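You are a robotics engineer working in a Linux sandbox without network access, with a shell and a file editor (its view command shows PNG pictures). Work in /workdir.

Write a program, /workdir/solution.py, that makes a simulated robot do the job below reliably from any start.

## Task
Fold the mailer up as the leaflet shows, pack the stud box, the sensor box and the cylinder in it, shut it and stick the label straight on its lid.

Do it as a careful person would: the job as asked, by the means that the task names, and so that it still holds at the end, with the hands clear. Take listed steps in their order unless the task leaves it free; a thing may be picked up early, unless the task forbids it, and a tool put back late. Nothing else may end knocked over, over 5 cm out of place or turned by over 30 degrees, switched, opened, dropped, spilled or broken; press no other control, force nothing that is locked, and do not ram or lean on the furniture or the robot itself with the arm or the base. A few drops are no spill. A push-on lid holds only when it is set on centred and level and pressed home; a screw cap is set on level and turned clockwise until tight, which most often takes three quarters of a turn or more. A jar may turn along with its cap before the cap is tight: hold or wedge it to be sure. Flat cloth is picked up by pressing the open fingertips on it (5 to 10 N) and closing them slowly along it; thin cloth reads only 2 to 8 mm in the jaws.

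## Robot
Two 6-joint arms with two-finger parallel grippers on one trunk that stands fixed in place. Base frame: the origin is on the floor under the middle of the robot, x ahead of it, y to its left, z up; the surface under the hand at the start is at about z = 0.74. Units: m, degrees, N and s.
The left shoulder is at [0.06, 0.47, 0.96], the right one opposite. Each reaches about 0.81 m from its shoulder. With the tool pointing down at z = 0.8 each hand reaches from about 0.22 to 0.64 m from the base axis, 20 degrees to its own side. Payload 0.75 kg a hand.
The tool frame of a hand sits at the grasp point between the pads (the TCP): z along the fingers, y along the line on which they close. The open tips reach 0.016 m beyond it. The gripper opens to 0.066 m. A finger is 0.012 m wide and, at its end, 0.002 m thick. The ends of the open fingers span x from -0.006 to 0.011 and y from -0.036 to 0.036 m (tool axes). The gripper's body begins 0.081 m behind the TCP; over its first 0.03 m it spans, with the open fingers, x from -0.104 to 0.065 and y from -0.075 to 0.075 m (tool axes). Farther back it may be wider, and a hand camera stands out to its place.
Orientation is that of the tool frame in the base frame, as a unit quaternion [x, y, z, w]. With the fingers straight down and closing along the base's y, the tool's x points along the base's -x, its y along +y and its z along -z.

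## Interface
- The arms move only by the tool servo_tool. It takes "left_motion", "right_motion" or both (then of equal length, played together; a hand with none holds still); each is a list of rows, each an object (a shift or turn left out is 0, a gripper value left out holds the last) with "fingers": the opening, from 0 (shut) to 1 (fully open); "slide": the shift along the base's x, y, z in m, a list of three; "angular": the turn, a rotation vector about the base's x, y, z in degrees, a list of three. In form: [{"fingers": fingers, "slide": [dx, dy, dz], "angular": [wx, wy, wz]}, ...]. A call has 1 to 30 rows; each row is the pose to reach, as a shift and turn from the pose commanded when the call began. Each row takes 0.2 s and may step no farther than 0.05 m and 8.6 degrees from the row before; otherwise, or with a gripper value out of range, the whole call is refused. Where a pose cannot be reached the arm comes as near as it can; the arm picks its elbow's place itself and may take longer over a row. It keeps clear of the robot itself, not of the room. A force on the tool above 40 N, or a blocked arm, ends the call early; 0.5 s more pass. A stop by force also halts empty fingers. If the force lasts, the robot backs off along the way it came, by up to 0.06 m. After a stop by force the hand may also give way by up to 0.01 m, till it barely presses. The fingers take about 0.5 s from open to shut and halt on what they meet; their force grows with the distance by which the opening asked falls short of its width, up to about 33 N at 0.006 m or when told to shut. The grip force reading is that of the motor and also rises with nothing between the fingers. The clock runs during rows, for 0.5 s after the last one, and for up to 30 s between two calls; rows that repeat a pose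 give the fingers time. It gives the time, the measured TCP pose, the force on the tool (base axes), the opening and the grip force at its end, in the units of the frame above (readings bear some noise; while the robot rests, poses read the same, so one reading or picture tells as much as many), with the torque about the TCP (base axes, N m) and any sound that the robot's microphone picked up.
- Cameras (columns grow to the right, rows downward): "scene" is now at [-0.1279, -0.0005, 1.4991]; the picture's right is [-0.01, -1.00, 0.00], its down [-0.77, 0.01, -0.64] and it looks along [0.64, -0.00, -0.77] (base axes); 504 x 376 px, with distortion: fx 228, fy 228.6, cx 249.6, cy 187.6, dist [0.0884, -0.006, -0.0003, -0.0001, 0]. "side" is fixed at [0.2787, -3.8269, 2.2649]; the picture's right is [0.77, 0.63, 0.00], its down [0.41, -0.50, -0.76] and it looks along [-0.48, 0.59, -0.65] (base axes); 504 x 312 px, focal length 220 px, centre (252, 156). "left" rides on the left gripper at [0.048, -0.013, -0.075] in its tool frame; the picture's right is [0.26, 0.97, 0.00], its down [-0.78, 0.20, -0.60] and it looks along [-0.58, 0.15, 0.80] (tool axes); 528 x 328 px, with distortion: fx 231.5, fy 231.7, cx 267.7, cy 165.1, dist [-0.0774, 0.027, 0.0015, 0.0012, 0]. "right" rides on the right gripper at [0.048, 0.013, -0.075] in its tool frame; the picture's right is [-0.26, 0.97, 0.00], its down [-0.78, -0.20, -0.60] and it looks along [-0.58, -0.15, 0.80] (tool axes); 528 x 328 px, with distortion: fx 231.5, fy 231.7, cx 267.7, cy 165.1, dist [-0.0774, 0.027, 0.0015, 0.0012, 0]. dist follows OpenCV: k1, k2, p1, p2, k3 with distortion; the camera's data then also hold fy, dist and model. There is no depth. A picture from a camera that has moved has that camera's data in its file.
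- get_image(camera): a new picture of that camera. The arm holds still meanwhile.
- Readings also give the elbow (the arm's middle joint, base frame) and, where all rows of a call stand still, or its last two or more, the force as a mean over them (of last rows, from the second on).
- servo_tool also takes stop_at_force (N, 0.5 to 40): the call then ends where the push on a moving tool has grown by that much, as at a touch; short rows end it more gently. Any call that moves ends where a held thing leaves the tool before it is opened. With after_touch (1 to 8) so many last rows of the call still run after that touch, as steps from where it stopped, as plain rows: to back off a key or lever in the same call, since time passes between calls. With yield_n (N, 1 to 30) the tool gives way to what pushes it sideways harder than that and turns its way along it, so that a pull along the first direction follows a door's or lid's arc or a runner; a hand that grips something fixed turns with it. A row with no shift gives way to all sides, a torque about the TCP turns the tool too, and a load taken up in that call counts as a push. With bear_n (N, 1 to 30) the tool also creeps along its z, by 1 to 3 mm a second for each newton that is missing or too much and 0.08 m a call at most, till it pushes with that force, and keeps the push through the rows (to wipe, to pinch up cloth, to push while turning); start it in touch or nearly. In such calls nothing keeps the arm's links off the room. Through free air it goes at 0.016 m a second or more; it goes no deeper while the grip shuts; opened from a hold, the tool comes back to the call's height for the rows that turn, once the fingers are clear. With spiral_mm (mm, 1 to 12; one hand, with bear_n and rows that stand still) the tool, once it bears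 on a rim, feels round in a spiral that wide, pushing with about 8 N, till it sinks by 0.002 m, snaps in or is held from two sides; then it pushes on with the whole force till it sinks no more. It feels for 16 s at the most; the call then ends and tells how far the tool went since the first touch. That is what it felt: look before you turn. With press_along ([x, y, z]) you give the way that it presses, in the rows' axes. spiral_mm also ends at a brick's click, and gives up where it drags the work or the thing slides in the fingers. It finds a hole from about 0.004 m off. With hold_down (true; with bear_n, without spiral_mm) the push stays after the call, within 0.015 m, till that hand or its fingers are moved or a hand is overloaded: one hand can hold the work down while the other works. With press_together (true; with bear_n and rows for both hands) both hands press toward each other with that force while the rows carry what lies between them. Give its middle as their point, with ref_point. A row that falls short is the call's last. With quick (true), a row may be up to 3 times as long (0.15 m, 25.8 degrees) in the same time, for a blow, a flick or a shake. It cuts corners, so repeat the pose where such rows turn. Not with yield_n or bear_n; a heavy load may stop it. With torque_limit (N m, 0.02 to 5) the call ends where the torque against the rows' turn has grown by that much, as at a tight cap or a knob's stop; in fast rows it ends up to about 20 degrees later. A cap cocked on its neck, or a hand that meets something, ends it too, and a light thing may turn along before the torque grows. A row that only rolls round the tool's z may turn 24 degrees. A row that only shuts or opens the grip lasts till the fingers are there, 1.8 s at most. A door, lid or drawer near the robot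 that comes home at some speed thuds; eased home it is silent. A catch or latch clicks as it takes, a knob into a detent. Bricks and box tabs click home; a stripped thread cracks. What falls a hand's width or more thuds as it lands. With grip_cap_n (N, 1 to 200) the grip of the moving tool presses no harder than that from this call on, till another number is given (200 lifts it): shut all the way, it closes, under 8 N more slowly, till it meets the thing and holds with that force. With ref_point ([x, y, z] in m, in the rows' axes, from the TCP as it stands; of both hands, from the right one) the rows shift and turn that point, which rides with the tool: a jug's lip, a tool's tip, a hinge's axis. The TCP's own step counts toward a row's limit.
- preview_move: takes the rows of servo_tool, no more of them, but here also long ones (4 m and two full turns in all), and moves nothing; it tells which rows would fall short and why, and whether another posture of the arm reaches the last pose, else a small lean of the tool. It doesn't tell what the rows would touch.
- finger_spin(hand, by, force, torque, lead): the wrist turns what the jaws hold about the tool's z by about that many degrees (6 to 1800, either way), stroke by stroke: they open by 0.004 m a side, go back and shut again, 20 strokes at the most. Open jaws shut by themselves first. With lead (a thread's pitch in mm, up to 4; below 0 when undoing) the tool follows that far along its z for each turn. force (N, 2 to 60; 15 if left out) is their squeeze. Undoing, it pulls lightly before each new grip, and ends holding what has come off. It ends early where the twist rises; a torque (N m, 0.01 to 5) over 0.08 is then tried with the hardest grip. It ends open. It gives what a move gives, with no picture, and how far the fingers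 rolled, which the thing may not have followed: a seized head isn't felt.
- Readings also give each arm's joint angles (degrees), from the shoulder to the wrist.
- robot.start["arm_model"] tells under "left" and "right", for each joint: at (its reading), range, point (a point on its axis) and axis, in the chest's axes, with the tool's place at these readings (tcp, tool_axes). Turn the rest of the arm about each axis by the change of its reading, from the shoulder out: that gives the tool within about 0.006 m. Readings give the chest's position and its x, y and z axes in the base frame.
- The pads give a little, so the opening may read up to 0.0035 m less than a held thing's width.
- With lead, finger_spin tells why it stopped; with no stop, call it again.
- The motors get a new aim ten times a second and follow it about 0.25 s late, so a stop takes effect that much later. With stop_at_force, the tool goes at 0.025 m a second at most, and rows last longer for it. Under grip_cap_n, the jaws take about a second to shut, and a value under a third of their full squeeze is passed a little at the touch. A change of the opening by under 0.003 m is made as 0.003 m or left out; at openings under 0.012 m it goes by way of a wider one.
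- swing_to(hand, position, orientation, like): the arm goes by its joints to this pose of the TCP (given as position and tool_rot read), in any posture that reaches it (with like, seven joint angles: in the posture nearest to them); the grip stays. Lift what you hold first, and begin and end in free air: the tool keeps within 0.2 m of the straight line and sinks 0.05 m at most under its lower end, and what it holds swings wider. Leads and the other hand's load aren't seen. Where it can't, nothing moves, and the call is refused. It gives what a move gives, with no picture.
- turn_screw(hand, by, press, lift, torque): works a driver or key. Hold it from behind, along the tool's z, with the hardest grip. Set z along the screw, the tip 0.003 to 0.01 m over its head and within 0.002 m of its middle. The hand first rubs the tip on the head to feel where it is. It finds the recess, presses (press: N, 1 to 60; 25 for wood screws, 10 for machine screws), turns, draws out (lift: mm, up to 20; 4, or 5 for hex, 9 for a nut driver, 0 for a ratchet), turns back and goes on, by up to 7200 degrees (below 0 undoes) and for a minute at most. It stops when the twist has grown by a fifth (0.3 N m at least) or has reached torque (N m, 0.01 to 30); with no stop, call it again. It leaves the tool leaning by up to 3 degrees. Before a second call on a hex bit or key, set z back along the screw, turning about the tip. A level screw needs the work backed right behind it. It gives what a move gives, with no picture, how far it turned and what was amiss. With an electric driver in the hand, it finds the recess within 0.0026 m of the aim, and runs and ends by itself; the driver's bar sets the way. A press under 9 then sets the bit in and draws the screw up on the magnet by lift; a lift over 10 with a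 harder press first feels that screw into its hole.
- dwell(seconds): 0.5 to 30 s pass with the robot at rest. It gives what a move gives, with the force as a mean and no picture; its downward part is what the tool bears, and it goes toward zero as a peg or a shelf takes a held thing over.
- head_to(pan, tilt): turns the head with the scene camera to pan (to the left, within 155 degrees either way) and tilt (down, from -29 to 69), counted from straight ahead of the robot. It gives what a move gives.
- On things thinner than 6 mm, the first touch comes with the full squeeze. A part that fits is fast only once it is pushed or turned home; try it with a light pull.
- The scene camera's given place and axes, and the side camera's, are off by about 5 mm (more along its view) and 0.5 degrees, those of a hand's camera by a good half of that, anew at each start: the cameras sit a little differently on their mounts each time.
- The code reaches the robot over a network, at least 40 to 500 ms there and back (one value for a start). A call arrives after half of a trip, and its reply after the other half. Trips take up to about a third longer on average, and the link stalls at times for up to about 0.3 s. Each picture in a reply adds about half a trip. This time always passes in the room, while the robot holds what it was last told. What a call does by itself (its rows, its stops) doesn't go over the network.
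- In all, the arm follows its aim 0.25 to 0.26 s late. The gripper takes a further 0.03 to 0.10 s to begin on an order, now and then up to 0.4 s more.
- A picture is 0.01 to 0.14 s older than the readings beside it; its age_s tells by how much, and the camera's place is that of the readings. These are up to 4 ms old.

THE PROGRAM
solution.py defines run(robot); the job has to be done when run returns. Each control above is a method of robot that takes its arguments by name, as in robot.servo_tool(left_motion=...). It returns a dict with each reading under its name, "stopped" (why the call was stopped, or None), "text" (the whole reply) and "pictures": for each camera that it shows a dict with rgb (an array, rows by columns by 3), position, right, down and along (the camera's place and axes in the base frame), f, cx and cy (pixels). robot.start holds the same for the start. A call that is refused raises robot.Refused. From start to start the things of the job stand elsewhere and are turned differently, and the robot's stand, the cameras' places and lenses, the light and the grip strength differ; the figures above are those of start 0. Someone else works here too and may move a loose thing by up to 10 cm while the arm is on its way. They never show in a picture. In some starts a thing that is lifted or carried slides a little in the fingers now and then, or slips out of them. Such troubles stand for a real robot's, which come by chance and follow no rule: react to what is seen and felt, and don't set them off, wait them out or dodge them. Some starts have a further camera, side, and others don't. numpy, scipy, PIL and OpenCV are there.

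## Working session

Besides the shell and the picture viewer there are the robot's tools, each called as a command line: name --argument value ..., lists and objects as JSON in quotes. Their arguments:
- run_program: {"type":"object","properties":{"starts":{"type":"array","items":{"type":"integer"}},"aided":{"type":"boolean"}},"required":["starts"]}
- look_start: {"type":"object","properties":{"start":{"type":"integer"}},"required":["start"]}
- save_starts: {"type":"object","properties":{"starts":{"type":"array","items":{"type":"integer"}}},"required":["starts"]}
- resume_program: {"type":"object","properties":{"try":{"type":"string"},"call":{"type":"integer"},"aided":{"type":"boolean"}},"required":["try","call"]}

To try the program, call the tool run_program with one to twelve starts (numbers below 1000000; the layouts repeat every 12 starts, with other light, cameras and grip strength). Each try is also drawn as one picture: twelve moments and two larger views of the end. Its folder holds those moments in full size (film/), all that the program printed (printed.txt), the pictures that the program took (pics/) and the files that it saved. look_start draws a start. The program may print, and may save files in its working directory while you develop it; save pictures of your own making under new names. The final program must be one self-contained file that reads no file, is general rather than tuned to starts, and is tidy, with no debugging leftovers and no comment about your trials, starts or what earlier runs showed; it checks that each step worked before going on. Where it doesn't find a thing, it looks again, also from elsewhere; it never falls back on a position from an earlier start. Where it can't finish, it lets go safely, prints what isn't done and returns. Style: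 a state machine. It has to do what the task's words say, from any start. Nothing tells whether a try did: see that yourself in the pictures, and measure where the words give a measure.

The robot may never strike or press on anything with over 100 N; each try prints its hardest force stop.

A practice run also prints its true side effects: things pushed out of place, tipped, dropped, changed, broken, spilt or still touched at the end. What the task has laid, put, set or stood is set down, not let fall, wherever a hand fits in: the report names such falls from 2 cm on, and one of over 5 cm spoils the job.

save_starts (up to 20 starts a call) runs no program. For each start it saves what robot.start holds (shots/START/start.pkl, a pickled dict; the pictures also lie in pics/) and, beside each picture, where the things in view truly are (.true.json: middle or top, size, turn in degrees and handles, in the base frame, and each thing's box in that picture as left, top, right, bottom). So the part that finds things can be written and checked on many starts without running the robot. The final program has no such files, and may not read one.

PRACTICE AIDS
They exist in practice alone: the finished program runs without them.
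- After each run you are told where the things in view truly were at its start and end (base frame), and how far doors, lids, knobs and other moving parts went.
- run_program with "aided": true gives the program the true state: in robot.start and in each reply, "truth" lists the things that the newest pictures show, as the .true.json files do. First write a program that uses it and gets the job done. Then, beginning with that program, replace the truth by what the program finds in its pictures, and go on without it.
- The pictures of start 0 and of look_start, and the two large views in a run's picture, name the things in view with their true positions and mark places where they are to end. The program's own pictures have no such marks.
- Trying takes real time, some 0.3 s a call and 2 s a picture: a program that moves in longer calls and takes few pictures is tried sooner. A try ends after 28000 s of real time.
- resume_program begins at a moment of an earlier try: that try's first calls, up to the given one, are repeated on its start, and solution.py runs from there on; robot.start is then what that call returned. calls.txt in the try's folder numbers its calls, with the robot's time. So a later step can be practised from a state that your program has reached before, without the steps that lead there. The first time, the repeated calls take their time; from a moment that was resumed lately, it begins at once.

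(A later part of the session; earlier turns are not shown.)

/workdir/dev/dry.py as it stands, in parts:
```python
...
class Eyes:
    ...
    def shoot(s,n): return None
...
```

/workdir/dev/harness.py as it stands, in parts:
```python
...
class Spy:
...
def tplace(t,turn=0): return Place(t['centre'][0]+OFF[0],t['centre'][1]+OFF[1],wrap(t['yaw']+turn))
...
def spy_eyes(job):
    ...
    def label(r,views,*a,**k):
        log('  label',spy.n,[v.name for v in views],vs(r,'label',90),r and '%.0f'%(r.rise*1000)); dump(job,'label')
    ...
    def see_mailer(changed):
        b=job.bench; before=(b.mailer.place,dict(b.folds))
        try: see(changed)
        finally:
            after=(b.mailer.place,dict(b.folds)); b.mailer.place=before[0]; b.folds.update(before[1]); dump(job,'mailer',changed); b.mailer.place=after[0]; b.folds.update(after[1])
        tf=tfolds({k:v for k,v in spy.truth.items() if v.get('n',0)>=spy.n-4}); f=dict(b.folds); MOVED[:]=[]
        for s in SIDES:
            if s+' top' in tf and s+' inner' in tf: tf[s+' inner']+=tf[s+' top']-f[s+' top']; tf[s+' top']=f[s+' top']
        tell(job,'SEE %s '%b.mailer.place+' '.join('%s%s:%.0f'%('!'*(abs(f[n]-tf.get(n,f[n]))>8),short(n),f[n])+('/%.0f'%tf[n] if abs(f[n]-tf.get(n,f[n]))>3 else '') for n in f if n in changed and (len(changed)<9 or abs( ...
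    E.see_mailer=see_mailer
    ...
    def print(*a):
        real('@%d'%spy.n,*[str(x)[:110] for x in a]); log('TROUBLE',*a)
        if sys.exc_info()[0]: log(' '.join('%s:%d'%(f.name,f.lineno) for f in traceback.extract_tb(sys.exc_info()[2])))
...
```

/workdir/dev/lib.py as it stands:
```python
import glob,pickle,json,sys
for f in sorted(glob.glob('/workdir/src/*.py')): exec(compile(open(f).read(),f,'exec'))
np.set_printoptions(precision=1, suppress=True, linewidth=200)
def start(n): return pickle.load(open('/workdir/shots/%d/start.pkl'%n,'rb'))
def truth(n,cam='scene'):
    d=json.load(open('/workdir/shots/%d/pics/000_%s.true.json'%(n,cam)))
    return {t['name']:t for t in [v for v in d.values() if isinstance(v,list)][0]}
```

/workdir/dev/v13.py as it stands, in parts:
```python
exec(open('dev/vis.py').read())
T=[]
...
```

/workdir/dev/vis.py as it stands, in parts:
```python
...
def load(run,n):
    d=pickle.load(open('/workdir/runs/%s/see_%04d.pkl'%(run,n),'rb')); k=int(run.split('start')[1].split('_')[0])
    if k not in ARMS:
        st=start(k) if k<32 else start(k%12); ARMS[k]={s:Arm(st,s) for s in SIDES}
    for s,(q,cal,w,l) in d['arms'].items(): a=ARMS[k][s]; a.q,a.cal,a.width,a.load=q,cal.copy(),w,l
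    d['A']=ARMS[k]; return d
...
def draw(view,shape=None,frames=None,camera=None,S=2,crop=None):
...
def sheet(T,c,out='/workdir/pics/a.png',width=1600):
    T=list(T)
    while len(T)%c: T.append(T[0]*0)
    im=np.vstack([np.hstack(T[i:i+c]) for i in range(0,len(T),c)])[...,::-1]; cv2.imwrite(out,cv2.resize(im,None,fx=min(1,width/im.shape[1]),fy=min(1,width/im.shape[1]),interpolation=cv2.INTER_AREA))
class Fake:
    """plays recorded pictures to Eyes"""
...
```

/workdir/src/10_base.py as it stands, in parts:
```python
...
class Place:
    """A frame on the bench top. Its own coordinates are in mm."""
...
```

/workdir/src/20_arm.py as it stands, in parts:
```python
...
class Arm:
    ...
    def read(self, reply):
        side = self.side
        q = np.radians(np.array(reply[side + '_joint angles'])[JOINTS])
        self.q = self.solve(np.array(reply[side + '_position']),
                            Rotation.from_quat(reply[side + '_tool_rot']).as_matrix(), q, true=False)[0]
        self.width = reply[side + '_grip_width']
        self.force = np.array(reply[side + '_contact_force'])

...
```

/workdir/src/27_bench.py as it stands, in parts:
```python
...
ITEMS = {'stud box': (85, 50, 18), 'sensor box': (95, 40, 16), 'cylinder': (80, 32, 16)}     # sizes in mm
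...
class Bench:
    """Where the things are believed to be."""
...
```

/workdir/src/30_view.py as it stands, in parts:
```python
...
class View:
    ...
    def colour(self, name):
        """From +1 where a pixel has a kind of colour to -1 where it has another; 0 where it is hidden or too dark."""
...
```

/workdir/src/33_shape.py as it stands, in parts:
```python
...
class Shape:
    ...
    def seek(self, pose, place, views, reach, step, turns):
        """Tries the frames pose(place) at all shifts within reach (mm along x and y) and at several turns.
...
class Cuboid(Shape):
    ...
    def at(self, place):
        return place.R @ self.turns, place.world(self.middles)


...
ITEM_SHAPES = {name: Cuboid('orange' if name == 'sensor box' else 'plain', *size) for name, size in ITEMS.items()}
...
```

run_program --starts '[100,101,102,103,108,109]' --aided true

```text
start 100: the program ran to its end; ended at 300 s after 177 calls; force stops 0; side effects: spares box is still touched; picture: runs/087_start100/film.png
truly, at the start (base frame, m): mailer middle [0.293, 0.146, 0.741], turned -59.0 degrees; stud box middle [0.257, 0.369, 0.749], turned -54.0 degrees; mailer inside top [0.296, 0.148, 0.743], turned -59.0 degrees; sensor box middle [0.321, 0.484, 0.748], turned 52.0 degrees; cylinder middle [0.541, 0.376, 0.748], turned -81.0 degrees; label middle [0.262, -0.262, 0.815], turned -103.0 degrees; mailer right front ear middle [0.28, -0.001, 0.741], turned to -0.0 degrees (shut 90.0, open 0.0); mailer right outer wall middle [0.359, 0.034, 0.741], turned to -0.0 degrees (shut 90.0, open 0.0); mailer right wall top middle [0.377, 0.004, 0.741], turned to 0.0 degrees (shut 90.0, open 0.0); mailer right inner wall middle [0.395, -0.025, 0.741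], turned to 0.0 degrees (shut 90.0, open 0.0); mailer front wall middle [0.217, 0.101, 0.741], turned to 0.0 degrees (shut 90.0, open 0.0); mailer right back ear middle [0.428, 0.087, 0.741], turned to 0.0 degrees (shut 90.0, open 0.0); mailer left lid wing middle [0.386, 0.33, 0.741], turned to 0.0 degrees (shut 90.0, open 0.0); mailer back wall middle [0.368, 0.191, 0.741], turned to -0.0 degrees (shut 90.0, open 0.0); mailer left back ear middle [0.306, 0.293, 0.741], turned to 0.0 degrees (shut 90.0, open 0.0); mailer right lid wing middle [0.499, 0.141, 0.741], turned to 0.0 degrees (shut 90.0, open 0.0)
truly, at the end (base frame, m): mailer middle [0.312, 0.059, 0.741], turned -90.0 degrees; stud box middle [0.438, 0.434, 0.749], turned -54.0 degrees; mailer inside top [0.316, 0.059, 0.743], turned -90.0 degrees; sensor box middle [0.321, 0.484, 0.748], turned 52.0 degrees; cylinder middle [0.541, 0.376, 0.748], turned -81.0 degrees; label middle [0.262, -0.262, 0.815], turned -103.0 degrees; mailer left outer wall middle [0.311, 0.189, 0.741], turned to 0.0 degrees (shut 90.0, open 0.0); mailer front wall middle [0.224, 0.059, 0.742], turned to 0.1 degrees (shut 90.0, open 0.0); mailer left front ear middle [0.225, 0.179, 0.742], turned to 0.1 degrees (shut 90.0, open 0.0); mailer left wall top middle [0.311, 0.224, 0.742], turned to 0.4 degrees (shut 90.0, open 0.0); mailer back wall middle [0.4, 0.06, 0.741], turned to -0.0 degrees (shut 90.0, open 0.0); mailer left back ear middle [0.398, 0.18, 0.742], turned to 0.1 degrees (shut 90.0, open 0.0); mailer left inner wall middle [0.311, 0.258, 0.742], turned to -0.0 degrees (shut 90.0, open 0.0); mailer right outer wall middle [0.312, -0.071, 0.742], turned to 0.1 degrees (shut 90.0, open 0.0); mailer right front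 ear middle [0.226, -0.061, 0.742], turned to 0.0 degrees (shut 90.0, open 0.0); mailer lid middle [0.478, 0.06, 0.77], turned to 31.7 degrees (shut 90.0, open 0.0)
truly, parts that move: mailer right front ear turns from 90 (shut) to 0 (open) degrees: -0 at the start, -0 to -0 on the way, 0 at the end; mailer right outer wall turns from 90 (shut) to 0 (open) degrees: -0 at the start, -0 to 0.1 on the way, 0.1 at the end; mailer right wall top turns from 90 (shut) to 0 (open) degrees: 0 at the start, 0 to 0.4 on the way, 0.4 at the end; mailer right inner wall turns from 90 (shut) to 0 (open) degrees: 0 at the start, 0 to 0 on the way, -0 at the end; mailer front wall turns from 90 (shut) to 0 (open) degrees: 0 at the start, 0 to 0.1 on the way, 0.1 at the end; mailer right back ear turns from 90 (shut) to 0 (open) degrees: 0 at the start, 0 to 0 on the way, 0 at the end; mailer left lid wing turns from 90 (shut) to 0 (open) degrees: 0 at the start, 0 to 7.7 on the way, 0.7 at the end; mailer back wall turns from 90 (shut) to 0 (open) degrees: -0 at the start, -0 to 2.2 on the way, -0 at the end
@49 survey: the stud box is not to be seen
square up@151 back wall@151 FAIL@174 TypeError("can't multiply sequence by non-int of type 'numpy.bool'") t=298 real=517

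start 101: the program ran to its end; ended at 145 s after 86 calls; force stops 0; side effects: spares box is still touched; picture: runs/087_start101/film.png
truly, at the start (base frame, m): mailer middle [0.357, 0.131, 0.741], turned -115.0 degrees; stud box middle [0.568, 0.302, 0.749], turned 151.0 degrees; mailer inside top [0.361, 0.129, 0.743], turned -115.0 degrees; sensor box middle [0.306, 0.442, 0.748], turned 177.0 degrees; cylinder middle [0.535, 0.471, 0.748], turned -60.0 degrees; label middle [0.393, -0.263, 0.815], turned -88.0 degrees; mailer left front ear middle [0.33, 0.277, 0.741], turned to -0.0 degrees (shut 90.0, open 0.0); mailer left inner wall middle [0.442, 0.311, 0.741], turned to 0.0 degrees (shut 90.0, open 0.0); mailer left wall top middle [0.427, 0.28, 0.741], turned to 0.0 degrees (shut 90.0, open 0.0); mailer left outer wall middle [0.412, 0.249, 0.741], turned to -0.0 degrees (shut 90.0, open 0.0); mailer front wall middle [0.278, 0.168, 0.741], turned to 0.0 degrees (shut 90.0, open 0.0); mailer left back ear middle [0.487, 0.203, 0.741], turned to 0.0 degrees (shut 90.0, open 0.0); mailer right wall top middle [0.287, -0.018, 0.741], turned to 0.0 degrees (shut 90.0, open 0.0); mailer right outer wall middle [0.302, 0.013, 0.741], turned to -0.0 degrees (shut 90.0, open 0.0); mailer right inner wall middle [0.273, -0.049, 0.741], turned to 0.0 degrees (shut 90.0, open 0.0); mailer right front ear middle [0.228, 0.059, 0.741], turned to -0.0 degrees (shut 90.0, open 0.0)
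truly, at the end (base frame, m): mailer middle [0.322, 0.066, 0.741], turned -92.0 degrees; stud box middle [0.568, 0.302, 0.749], turned 151.0 degrees; mailer inside top [0.326, 0.066, 0.743], turned -92.0 degrees; sensor box middle [0.306, 0.442, 0.748], turned 177.0 degrees; cylinder middle [0.535, 0.471, 0.748], turned -60.0 degrees; label middle [0.393, -0.263, 0.815], turned -88.0 degrees; mailer left outer wall middle [0.326, 0.196, 0.741], turned to 0.0 degrees (shut 90.0, open 0.0); mailer front wall middle [0.234, 0.069, 0.742], turned to 0.1 degrees (shut 90.0, open 0.0); mailer left front ear middle [0.239, 0.189, 0.742], turned to 0.1 degrees (shut 90.0, open 0.0); mailer back wall middle [0.41, 0.063, 0.741], turned to 0.0 degrees (shut 90.0, open 0.0); mailer left wall top middle [0.327, 0.231, 0.742], turned to 0.3 degrees (shut 90.0, open 0.0); mailer left back ear middle [0.413, 0.183, 0.742], turned to 0.1 degrees (shut 90.0, open 0.0); mailer left inner wall middle [0.328, 0.265, 0.742], turned to -0.0 degrees (shut 90.0, open 0.0); mailer right outer wall middle [0.318, -0.064, 0.742], turned to 0.0 degrees (shut 90.0, open 0.0); mailer right front ear middle [0.231, -0.051, 0.742], turned to 0.0 degrees (shut 90.0, open 0.0); mailer lid middle [0.488, 0.061, 0.77], turned to 31.8 degrees (shut 90.0, open 0.0)
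truly, parts that move: mailer left front ear turns from 90 (shut) to 0 (open) degrees: -0 at the start, -0 to 0.1 on the way, 0.1 at the end; mailer left inner wall turns from 90 (shut) to 0 (open) degrees: 0 at the start, 0 to 0 on the way, -0 at the end; mailer left wall top turns from 90 (shut) to 0 (open) degrees: 0 at the start, 0 to 0.3 on the way, 0.3 at the end; mailer left outer wall turns from 90 (shut) to 0 (open) degrees: -0 at the start, -0 to -0 on the way, 0 at the end; mailer front wall turns from 90 (shut) to 0 (open) degrees: 0 at the start, 0 to 0.1 on the way, 0.1 at the end; mailer left back ear turns from 90 (shut) to 0 (open) degrees: 0 at the start, 0 to 0.1 on the way, 0.1 at the end; mailer right wall top turns from 90 (shut) to 0 (open) degrees: 0 at the start, 0 to 0.4 on the way, 0.4 at the end; mailer right outer wall turns from 90 (shut) to 0 (open) degrees: -0 at the start, -0 to -0 on the way, 0 at the end
square up@59 back wall@59 FAIL@83 TypeError("can't multiply sequence by non-int of type 'numpy.bool'") t=142 real=247

start 102: the program ran to its end; ended at 188 s after 110 calls; force stops 0; side effects: spares box is still touched; picture: runs/087_start102/film.png
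truly, at the start (base frame, m): mailer middle [0.353, 0.106, 0.741], turned -125.0 degrees; stud box middle [0.276, 0.437, 0.749], turned -68.0 degrees; mailer inside top [0.356, 0.104, 0.743], turned -125.0 degrees; sensor box middle [0.507, 0.457, 0.748], turned -5.0 degrees; cylinder middle [0.37, 0.335, 0.748], turned 152.0 degrees; label middle [0.529, -0.299, 0.815], turned -53.0 degrees; mailer right back ear middle [0.355, -0.042, 0.741], turned to 0.0 degrees (shut 90.0, open 0.0); mailer right outer wall middle [0.278, -0.001, 0.741], turned to -0.0 degrees (shut 90.0, open 0.0); mailer left front ear middle [0.35, 0.254, 0.741], turned to -0.0 degrees (shut 90.0, open 0.0); mailer right wall top middle [0.258, -0.03, 0.741], turned to 0.0 degrees (shut 90.0, open 0.0); mailer back wall middle [0.425, 0.056, 0.741], turned to -0.0 degrees (shut 90.0, open 0.0); mailer right lid wing middle [0.433, -0.084, 0.741], turned to 0.0 degrees (shut 90.0, open 0.0); mailer right inner wall middle [0.239, -0.058, 0.741], turned to 0.0 degrees (shut 90.0, open 0.0); mailer lid middle [0.496, 0.006, 0.741], turned to -0.0 degrees (shut 90.0, open 0.0); mailer right front ear middle [0.213, 0.057, 0.741], turned to -0.0 degrees (shut 90.0, open 0.0); mailer left wall top middle [0.447, 0.241, 0.741], turned to 0.0 degrees (shut 90.0, open 0.0)
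truly, at the end (base frame, m): mailer middle [0.308, 0.063, 0.741], turned -91.0 degrees; stud box middle [0.276, 0.437, 0.749], turned -68.0 degrees; mailer inside top [0.312, 0.063, 0.743], turned -91.0 degrees; sensor box middle [0.507, 0.457, 0.748], turned -5.0 degrees; cylinder middle [0.391, 0.399, 0.748], turned 153.0 degrees; label middle [0.529, -0.299, 0.815], turned -53.0 degrees; mailer left outer wall middle [0.31, 0.193, 0.741], turned to 0.0 degrees (shut 90.0, open 0.0); mailer front wall middle [0.22, 0.064, 0.742], turned to 0.1 degrees (shut 90.0, open 0.0); mailer left front ear middle [0.223, 0.184, 0.742], turned to 0.1 degrees (shut 90.0, open 0.0); mailer back wall middle [0.396, 0.062, 0.741], turned to -0.0 degrees (shut 90.0, open 0.0); mailer left wall top middle [0.31, 0.228, 0.742], turned to 0.4 degrees (shut 90.0, open 0.0); mailer left back ear middle [0.396, 0.182, 0.742], turned to 0.1 degrees (shut 90.0, open 0.0); mailer left inner wall middle [0.31, 0.262, 0.742], turned to -0.0 degrees (shut 90.0, open 0.0); mailer right outer wall middle [0.307, -0.067, 0.741], turned to 0.0 degrees (shut 90.0, open 0.0); mailer right front ear middle [0.22, -0.056, 0.742], turned to 0.0 degrees (shut 90.0, open 0.0); mailer lid middle [0.474, 0.062, 0.771], turned to 31.9 degrees (shut 90.0, open 0.0)
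truly, parts that move: mailer right back ear turns from 90 (shut) to 0 (open) degrees: 0 at the start, 0 to 0.1 on the way, 0.1 at the end; mailer right outer wall turns from 90 (shut) to 0 (open) degrees: -0 at the start, -0 to -0 on the way, 0 at the end; mailer left front ear turns from 90 (shut) to 0 (open) degrees: -0 at the start, -0 to 0.1 on the way, 0.1 at the end; mailer right wall top turns from 90 (shut) to 0 (open) degrees: 0 at the start, 0 to 0.3 on the way, 0.3 at the end; mailer back wall turns from 90 (shut) to 0 (open) degrees: -0 at the start, -0 to 1.7 on the way, -0 at the end; mailer right lid wing turns from 90 (shut) to 0 (open) degrees: 0 at the start, 0 to 0 on the way, 0 at the end; mailer right inner wall turns from 90 (shut) to 0 (open) degrees: 0 at the start, 0 to 0 on the way, -0 at the end; mailer lid turns from 90 (shut) to 0 (open) degrees: -0 at the start, -0 to 75.2 on the way, 31.9 at the end
square up@88 back wall@88 FAIL@107 TypeError("can't multiply sequence by non-int of type 'numpy.bool'") t=186 real=337

start 103: the program ran to its end; ended at 744 s after 357 calls; force stops 0; side effects: none; picture: runs/087_start103/film.png
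truly, at the start (base frame, m): mailer middle [0.318, 0.061, 0.741], turned -108.0 degrees; stud box middle [0.356, 0.418, 0.749], turned 167.0 degrees; mailer inside top [0.322, 0.06, 0.743], turned -108.0 degrees; sensor box middle [0.47, 0.433, 0.748], turned -75.0 degrees; cylinder middle [0.462, 0.315, 0.748], turned 156.0 degrees; label middle [0.329, -0.281, 0.815], turned -82.0 degrees; mailer right outer wall middle [0.279, -0.063, 0.741], turned to -0.0 degrees (shut 90.0, open 0.0); mailer right wall top middle [0.268, -0.096, 0.741], turned to 0.0 degrees (shut 90.0, open 0.0); mailer front wall middle [0.234, 0.088, 0.741], turned to 0.0 degrees (shut 90.0, open 0.0); mailer right back ear middle [0.364, -0.079, 0.741], turned to 0.0 degrees (shut 90.0, open 0.0); mailer back wall middle [0.402, 0.035, 0.741], turned to -0.0 degrees (shut 90.0, open 0.0); mailer right inner wall middle [0.258, -0.128, 0.741], turned to 0.0 degrees (shut 90.0, open 0.0); mailer right lid wing middle [0.451, -0.097, 0.741], turned to 0.0 degrees (shut 90.0, open 0.0); mailer left inner wall middle [0.378, 0.251, 0.741], turned to 0.0 degrees (shut 90.0, open 0.0); mailer lid middle [0.484, 0.009, 0.741], turned to -0.0 degrees (shut 90.0, open 0.0); mailer left outer wall middle [0.357, 0.185, 0.741], turned to -0.0 degrees (shut 90.0, open 0.0)
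truly, at the end (base frame, m): mailer middle [0.318, 0.061, 0.741], turned -108.0 degrees; stud box middle [0.356, 0.418, 0.749], turned 167.0 degrees; mailer inside top [0.322, 0.06, 0.743], turned -108.0 degrees; sensor box middle [0.47, 0.433, 0.748], turned -75.0 degrees; cylinder middle [0.462, 0.315, 0.748], turned 156.0 degrees; label middle [0.329, -0.281, 0.815], turned -82.0 degrees; label feeder middle [0.374, -0.275, 0.777], turned -82.0 degrees; mailer left inner wall middle [0.378, 0.251, 0.741], turned to 0.0 degrees (shut 90.0, open 0.0); mailer left front ear middle [0.272, 0.202, 0.741], turned to -0.0 degrees (shut 90.0, open 0.0); mailer left wall top middle [0.368, 0.219, 0.741], turned to 0.0 degrees (shut 90.0, open 0.0); orange sensor plug middle [0.531, -0.523, 0.765], turned -90.0 degrees; mailer left outer wall middle [0.357, 0.185, 0.741], turned to -0.0 degrees (shut 90.0, open 0.0); orange sensor plug middle [0.531, -0.577, 0.765], turned -90.0 degrees; mailer right inner wall middle [0.258, -0.128, 0.741], turned to 0.0 degrees (shut 90.0, open 0.0); mailer left back ear middle [0.437, 0.149, 0.741], turned to 0.0 degrees (shut 90.0, open 0.0); mailer right wall top middle [0.268, -0.096, 0.741], turned to 0.0 degrees (shut 90.0, open 0.0)
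truly, parts that move: mailer right outer wall turns from 90 (shut) to 0 (open) degrees: -0 at the start, -0 to -0 on the way, -0 at the end; mailer right wall top turns from 90 (shut) to 0 (open) degrees: 0 at the start, 0 to 0 on the way, 0 at the end; mailer front wall turns from 90 (shut) to 0 (open) degrees: 0 at the start, 0 to 0 on the way, 0 at the end; mailer right back ear turns from 90 (shut) to 0 (open) degrees: 0 at the start, 0 to 0 on the way, 0 at the end; mailer back wall turns from 90 (shut) to 0 (open) degrees: -0 at the start, -0 to -0 on the way, -0 at the end; mailer right inner wall turns from 90 (shut) to 0 (open) degrees: 0 at the start, 0 to 0 on the way, 0 at the end; mailer right lid wing turns from 90 (shut) to 0 (open) degrees: 0 at the start, 0 to 0 on the way, 0 at the end; mailer left inner wall turns from 90 (shut) to 0 (open) degrees: 0 at the start, 0 to 0 on the way, 0 at the end
@49 survey: the sensor box is not to be seen
@109 survey: the sensor box is not to be seen
@169 survey: the sensor box is not to be seen
@229 survey: the sensor box is not to be seen
@289 survey: the stud box is not to be seen
@349 survey: the stud box is not to be seen
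@357 not done: the mailer is not folded up; the stud box is not packed; the sensor box is not packed; the cylinder 
survey@240 survey@300 done@357 t=744 real=1167

start 108: the program ran to its end; ended at 478 s after 243 calls; force stops 0; side effects: none; picture: runs/087_start108/film.png
truly, at the start (base frame, m): mailer middle [0.329, 0.059, 0.741], turned -108.0 degrees; stud box middle [0.405, 0.331, 0.749], turned 165.0 degrees; mailer inside top [0.333, 0.058, 0.743], turned -108.0 degrees; sensor box middle [0.588, 0.24, 0.748], turned -63.0 degrees; cylinder middle [0.439, 0.439, 0.748], turned 104.0 degrees; label middle [0.444, -0.253, 0.815], turned -125.0 degrees; mailer right outer wall middle [0.289, -0.064, 0.741], turned to -0.0 degrees (shut 90.0, open 0.0); mailer right front ear middle [0.209, -0.028, 0.741], turned to -0.0 degrees (shut 90.0, open 0.0); mailer right wall top middle [0.278, -0.098, 0.741], turned to 0.0 degrees (shut 90.0, open 0.0); mailer front wall middle [0.246, 0.086, 0.741], turned to 0.0 degrees (shut 90.0, open 0.0); mailer right back ear middle [0.374, -0.082, 0.741], turned to 0.0 degrees (shut 90.0, open 0.0); mailer right inner wall middle [0.267, -0.13, 0.741], turned to 0.0 degrees (shut 90.0, open 0.0); mailer back wall middle [0.413, 0.032, 0.741], turned to -0.0 degrees (shut 90.0, open 0.0); mailer right lid wing middle [0.461, -0.1, 0.741], turned to 0.0 degrees (shut 90.0, open 0.0); mailer lid middle [0.495, 0.005, 0.741], turned to -0.0 degrees (shut 90.0, open 0.0); mailer left outer wall middle [0.369, 0.183, 0.741], turned to -0.0 degrees (shut 90.0, open 0.0)
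truly, at the end (base frame, m): mailer middle [0.329, 0.059, 0.741], turned -108.0 degrees; stud box middle [0.405, 0.331, 0.749], turned 165.0 degrees; mailer inside top [0.333, 0.058, 0.743], turned -108.0 degrees; sensor box middle [0.588, 0.24, 0.748], turned -63.0 degrees; cylinder middle [0.439, 0.439, 0.748], turned 104.0 degrees; label middle [0.444, -0.253, 0.815], turned -125.0 degrees; mailer right inner wall middle [0.267, -0.13, 0.741], turned to 0.0 degrees (shut 90.0, open 0.0); mailer left inner wall middle [0.391, 0.249, 0.741], turned to 0.0 degrees (shut 90.0, open 0.0); mailer right wall top middle [0.278, -0.098, 0.741], turned to 0.0 degrees (shut 90.0, open 0.0); mailer left wall top middle [0.38, 0.216, 0.741], turned to 0.0 degrees (shut 90.0, open 0.0); mailer right back ear middle [0.374, -0.082, 0.741], turned to 0.0 degrees (shut 90.0, open 0.0); mailer left front ear middle [0.284, 0.2, 0.741], turned to -0.0 degrees (shut 90.0, open 0.0); mailer right outer wall middle [0.289, -0.064, 0.741], turned to -0.0 degrees (shut 90.0, open 0.0); mailer left outer wall middle [0.369, 0.183, 0.741], turned to -0.0 degrees (shut 90.0, open 0.0); mailer right lid wing middle [0.461, -0.1, 0.741], turned to 0.0 degrees (shut 90.0, open 0.0); label feeder middle [0.48, -0.279, 0.777], turned -125.0 degrees
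truly, parts that move: mailer right outer wall turns from 90 (shut) to 0 (open) degrees: -0 at the start, -0 to -0 on the way, -0 at the end; mailer right front ear turns from 90 (shut) to 0 (open) degrees: -0 at the start, -0 to -0 on the way, -0 at the end; mailer right wall top turns from 90 (shut) to 0 (open) degrees: 0 at the start, 0 to 0 on the way, 0 at the end; mailer front wall turns from 90 (shut) to 0 (open) degrees: 0 at the start, 0 to 0 on the way, 0 at the end; mailer right back ear turns from 90 (shut) to 0 (open) degrees: 0 at the start, 0 to 0 on the way, 0 at the end; mailer right inner wall turns from 90 (shut) to 0 (open) degrees: 0 at the start, 0 to 0 on the way, 0 at the end; mailer back wall turns from 90 (shut) to 0 (open) degrees: -0 at the start, -0 to -0 on the way, -0 at the end; mailer right lid wing turns from 90 (shut) to 0 (open) degrees: 0 at the start, 0 to 0 on the way, 0 at the end
@49 survey: the stud box is not to be seen
@109 survey: the stud box is not to be seen
@169 survey: the stud box is not to be seen
@229 survey: the stud box is not to be seen
survey@120 survey@180 FAIL@240 TypeError("can't multiply sequence by non-int of type 'numpy.bool'") t=472 real=731

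start 109: the program ran to its end; ended at 189 s after 115 calls; force stops 0; side effects: spares box is still touched; picture: runs/087_start109/film.png
truly, at the start (base frame, m): mailer middle [0.325, 0.04, 0.741], turned -77.0 degrees; stud box middle [0.446, 0.344, 0.749], turned 151.0 degrees; mailer inside top [0.329, 0.041, 0.743], turned -77.0 degrees; sensor box middle [0.436, 0.257, 0.748], turned -176.0 degrees; cylinder middle [0.215, 0.376, 0.748], turned -56.0 degrees; label middle [0.409, -0.29, 0.815], turned -105.0 degrees; mailer front wall middle [0.239, 0.019, 0.741], turned to 0.0 degrees (shut 90.0, open 0.0); mailer right front ear middle [0.268, -0.097, 0.741], turned to -0.0 degrees (shut 90.0, open 0.0); mailer right outer wall middle [0.355, -0.087, 0.741], turned to -0.0 degrees (shut 90.0, open 0.0); mailer left inner wall middle [0.279, 0.233, 0.741], turned to 0.0 degrees (shut 90.0, open 0.0); mailer right wall top middle [0.363, -0.121, 0.741], turned to 0.0 degrees (shut 90.0, open 0.0); mailer back wall middle [0.411, 0.06, 0.741], turned to -0.0 degrees (shut 90.0, open 0.0); mailer left wall top middle [0.287, 0.2, 0.741], turned to 0.0 degrees (shut 90.0, open 0.0); mailer right back ear middle [0.437, -0.057, 0.741], turned to 0.0 degrees (shut 90.0, open 0.0); mailer left back ear middle [0.382, 0.176, 0.741], turned to 0.0 degrees (shut 90.0, open 0.0); mailer left outer wall middle [0.295, 0.166, 0.741], turned to -0.0 degrees (shut 90.0, open 0.0)
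truly, at the end (base frame, m): mailer middle [0.317, 0.061, 0.741], turned -90.0 degrees; stud box middle [0.465, 0.38, 0.749], turned 151.0 degrees; mailer inside top [0.321, 0.061, 0.743], turned -90.0 degrees; sensor box middle [0.587, 0.319, 0.748], turned -176.0 degrees; cylinder middle [0.215, 0.376, 0.748], turned -56.0 degrees; label middle [0.409, -0.29, 0.815], turned -105.0 degrees; mailer left outer wall middle [0.318, 0.191, 0.742], turned to 0.1 degrees (shut 90.0, open 0.0); mailer front wall middle [0.229, 0.062, 0.742], turned to 0.1 degrees (shut 90.0, open 0.0); mailer left front ear middle [0.231, 0.182, 0.742], turned to 0.0 degrees (shut 90.0, open 0.0); mailer back wall middle [0.405, 0.06, 0.741], turned to 0.0 degrees (shut 90.0, open 0.0); mailer left wall top middle [0.318, 0.226, 0.742], turned to 0.3 degrees (shut 90.0, open 0.0); mailer left back ear middle [0.405, 0.18, 0.742], turned to 0.1 degrees (shut 90.0, open 0.0); mailer left inner wall middle [0.319, 0.26, 0.742], turned to -0.0 degrees (shut 90.0, open 0.0); mailer right outer wall middle [0.316, -0.069, 0.741], turned to 0.0 degrees (shut 90.0, open 0.0); mailer right front ear middle [0.23, -0.058, 0.742], turned to 0.0 degrees (shut 90.0, open 0.0); mailer lid middle [0.483, 0.06, 0.771], turned to 32.3 degrees (shut 90.0, open 0.0)
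truly, parts that move: mailer front wall turns from 90 (shut) to 0 (open) degrees: 0 at the start, 0 to 0.1 on the way, 0.1 at the end; mailer right front ear turns from 90 (shut) to 0 (open) degrees: -0 at the start, -0 to -0 on the way, 0 at the end; mailer right outer wall turns from 90 (shut) to 0 (open) degrees: -0 at the start, -0 to -0 on the way, 0 at the end; mailer left inner wall turns from 90 (shut) to 0 (open) degrees: 0 at the start, 0 to 0 on the way, -0 at the end; mailer right wall top turns from 90 (shut) to 0 (open) degrees: 0 at the start, 0 to 0.3 on the way, 0.3 at the end; mailer back wall turns from 90 (shut) to 0 (open) degrees: -0 at the start, -0 to 2.5 on the way, 0 at the end; mailer left wall top turns from 90 (shut) to 0 (open) degrees: 0 at the start, 0 to 0.3 on the way, 0.3 at the end; mailer right back ear turns from 90 (shut) to 0 (open) degrees: 0 at the start, 0 to 0 on the way, 0 at the end
square up@89 back wall@89 FAIL@112 TypeError("can't multiply sequence by non-int of type 'numpy.bool'") t=187 real=332
```

```bash
cd /workdir; sed -i "s/'!'\*(abs(f\[n\]-tf.get(n,f\[n\]))>8)/'!'*bool(abs(f[n]-tf.get(n,f[n]))>8)/" dev/harness.py; grep -n '\] \* (\|'"' \* (" src/*.py; grep -h 'item\|cal ' runs/087_start108/log.txt | head -8; grep -h ' item\|cal ' runs/087_start103/log.txt | head -8
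cat >> dev/vis.py <<'E'
def replay(run,n):
    """new-style dump: Eyes with the beliefs of that moment, and the views"""
    d=load(run,n); H=Fake(); H.arms=d['A']; E=Eyes(H,Bench()); B=E.bench; E.balances,E.scene_error=d['bal'],d['se']; P=lambda p:p and Place(*p)
    B.mailer.place=P(d['mailer']); B.folds.update(d['folds']); B.label.place=B.feeder=P(d['label']); B.locked=d['locked']
    for k,v in d['items'].items(): B.items[k].place=P(v)
    V=[]
    for c,p,arms in d['views']:
        for h,(q,w) in arms.items(): H.arms[h].q,H.arms[h].width=q,w
        H.P={c:p}; V.append(E.shoot(c))
    H.P={c:p for c,p,_ in d['views']}
    return d,E,V
def grey(a,view): 
    im=np.repeat(((a+1)*127).astype(np.uint8)[...,None],3,2); return im if view.name=='scene' else im[::-1,::-1]
E
cat > dev/v14.py <<'E'
exec(open('dev/vis.py').read())
T=[]
for a in sys.argv[1:]:
    run,n,name=a.split(':'); d,E,V=replay(run,int(n)); name=[k for k in ITEMS if k.startswith(name)][0]; sh=ITEM_SHAPES[name]; t=tplace(d['truth'][name])
    for v in V[:6:2]+V[5:6]:
        sh_,p=sh.seek(sh.at,t,[v],(12,12),4,[-6,0,6]); print(v.name,'%.2f'%sh_,end='; ')
        T.append(cv2.resize(draw(v,sh,sh.at(t),S=1),(528,328)))
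    for v in V[:6:2]+V[5:6]: T.append(cv2.resize(grey(v.colour(sh.colour),v),(528,328)))
    print(sh.seek(sh.at,t,V,(12,12),4,[-6,0,6]),t,sh.seek(sh.at, Place(0.42, 0.26, 0), V, (250, 360), 8, np.arange(-90, 90, 15)))
sheet(T,4,width=2000)
E
ls runs/087_start108/see*; python3 dev/v14.py 087_start108:38:stud 087_start103:38:sen
```

```text
src/20_arm.py:139:        forearm = joints[4][:, None] + np.linspace(0.2, 1, 5)[:, None] * (joints[2] - joints[4])[:, None]
src/20_arm.py:242:        stopped = self.reply['stopped'] or 'out of reach' * ('approached as far' in self.reply['text'])
src/30_view.py:35:        clear = (c[0] + rays[:, 0] * (DECK_EDGE[1] - c[2]) / rays[:, 2] > DECK_EDGE[0]) | bool(self.arm)
src/37_cal.py:13:    points = np.vstack([a + f[:, None] * (b - a) for a, b, f in zip(corners, corners[1:], spans)])
src/45_eyes.py:37:                sightings += [(view, (place.local(c), place.R.T @ R), weights)] * (match > 25)
src/90_job.py:515:        undone = ['the mailer is not folded up'] * (not self.is_locked('right'))
src/90_job.py:517:        undone += ['the lid is not shut'] * (not self.visits['take label']) + ['the label is not stuck on']
  cal (0.3264, 0.0645, -18.1) true(0,0,1,a0.1,t0) off [-2.6  5.5] [-0.7  0.1  0.6 -1.   1.7  2.8] [-0.3  0.2  0.1  1.5  1.2  0.7]
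  item 38 sensor box 6 (0.5856, 0.2457, -63.3) true(0,-0,8,a0.3,t0)
  item 38 stud box 6 None
  item 38 cylinder 6 (0.4340, 0.4457, -75.7) true(2,2,8,a-0.3,t0)
39 find_items.travel_to m(0,0,1,a0,t0)  | l(-167,331,238)e(0,1,-2)f(4,-1,1)w66
  item 48 stud box 6 None
49 find_items.travel_to m(0,0,1,a0,t0)  | r(99,-487,237)e(-1,1,-3)f(5,2,-0)w66
step:2129 survey:1846 find_items:1668
  cal (0.3202, 0.0597, -18.6) true(0,0,1,a0.6,t0) off [ 2.2 -1.3] [-0.2  0.   0.   1.9 -1.3  0.4] [-0.3  0.5 -0.7 -1.4  3.6 -2.7]
  item 38 sensor box 6 None
  item 38 stud box 6 None
  item 38 cylinder 6 (0.4671, 0.3078, -25.9) true(-5,4,8,a1.9,t0)
  item 48 sensor box 6 None
  item 48 stud box 6 None
  cal (0.3196, 0.0587, -18.7) true(0,0,1,a0.7,t0) off [ 1.6 -2.3] [-0.   0.1 -0.1  1.9 -1.2  0.4] [-0.3  0.4 -0.6 -1.4  3.7 -2.6]
  item 98 sensor box 6 None
runs/087_start108/see_0003.pkl
runs/087_start108/see_0028.pkl
runs/087_start108/see_0029.pkl
runs/087_start108/see_0038.pkl
runs/087_start108/see_0048.pkl
runs/087_start108/see_0060.pkl
runs/087_start108/see_0063.pkl
runs/087_start108/see_0088.pkl
runs/087_start108/see_0089.pkl
runs/087_start108/see_0098.pkl
runs/087_start108/see_0108.pkl
runs/087_start108/see_0120.pkl
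runs/087_start108/see_0123.pkl
runs/087_start108/see_0148.pkl
runs/087_start108/see_0149.pkl
runs/087_start108/see_0158.pkl
runs/087_start108/see_0168.pkl
runs/087_start108/see_0180.pkl
runs/087_start108/see_0183.pkl
runs/087_start108/see_0208.pkl
runs/087_start108/see_0209.pkl
runs/087_start108/see_0218.pkl
runs/087_start108/see_0228.pkl
runs/087_start108/see_0240.pkl
left 0.00; left 0.29; left 0.31; scene 0.23; (np.float64(0.17768865985400797), (0.4010, 0.3390, 165.0)) (0.4050, 0.3310, 165.0) (np.float64(0.48316856298702515), (0.4040, 0.3320, -15.0))
left 0.00; left 0.66; left 0.76; scene 0.14; (np.float64(0.2645204387698056), (0.4780, 0.4290, -75.0)) (0.4700, 0.4330, -75.0) (np.float64(0.7536501892269628), (0.4760, 0.4280, -75.0))
```

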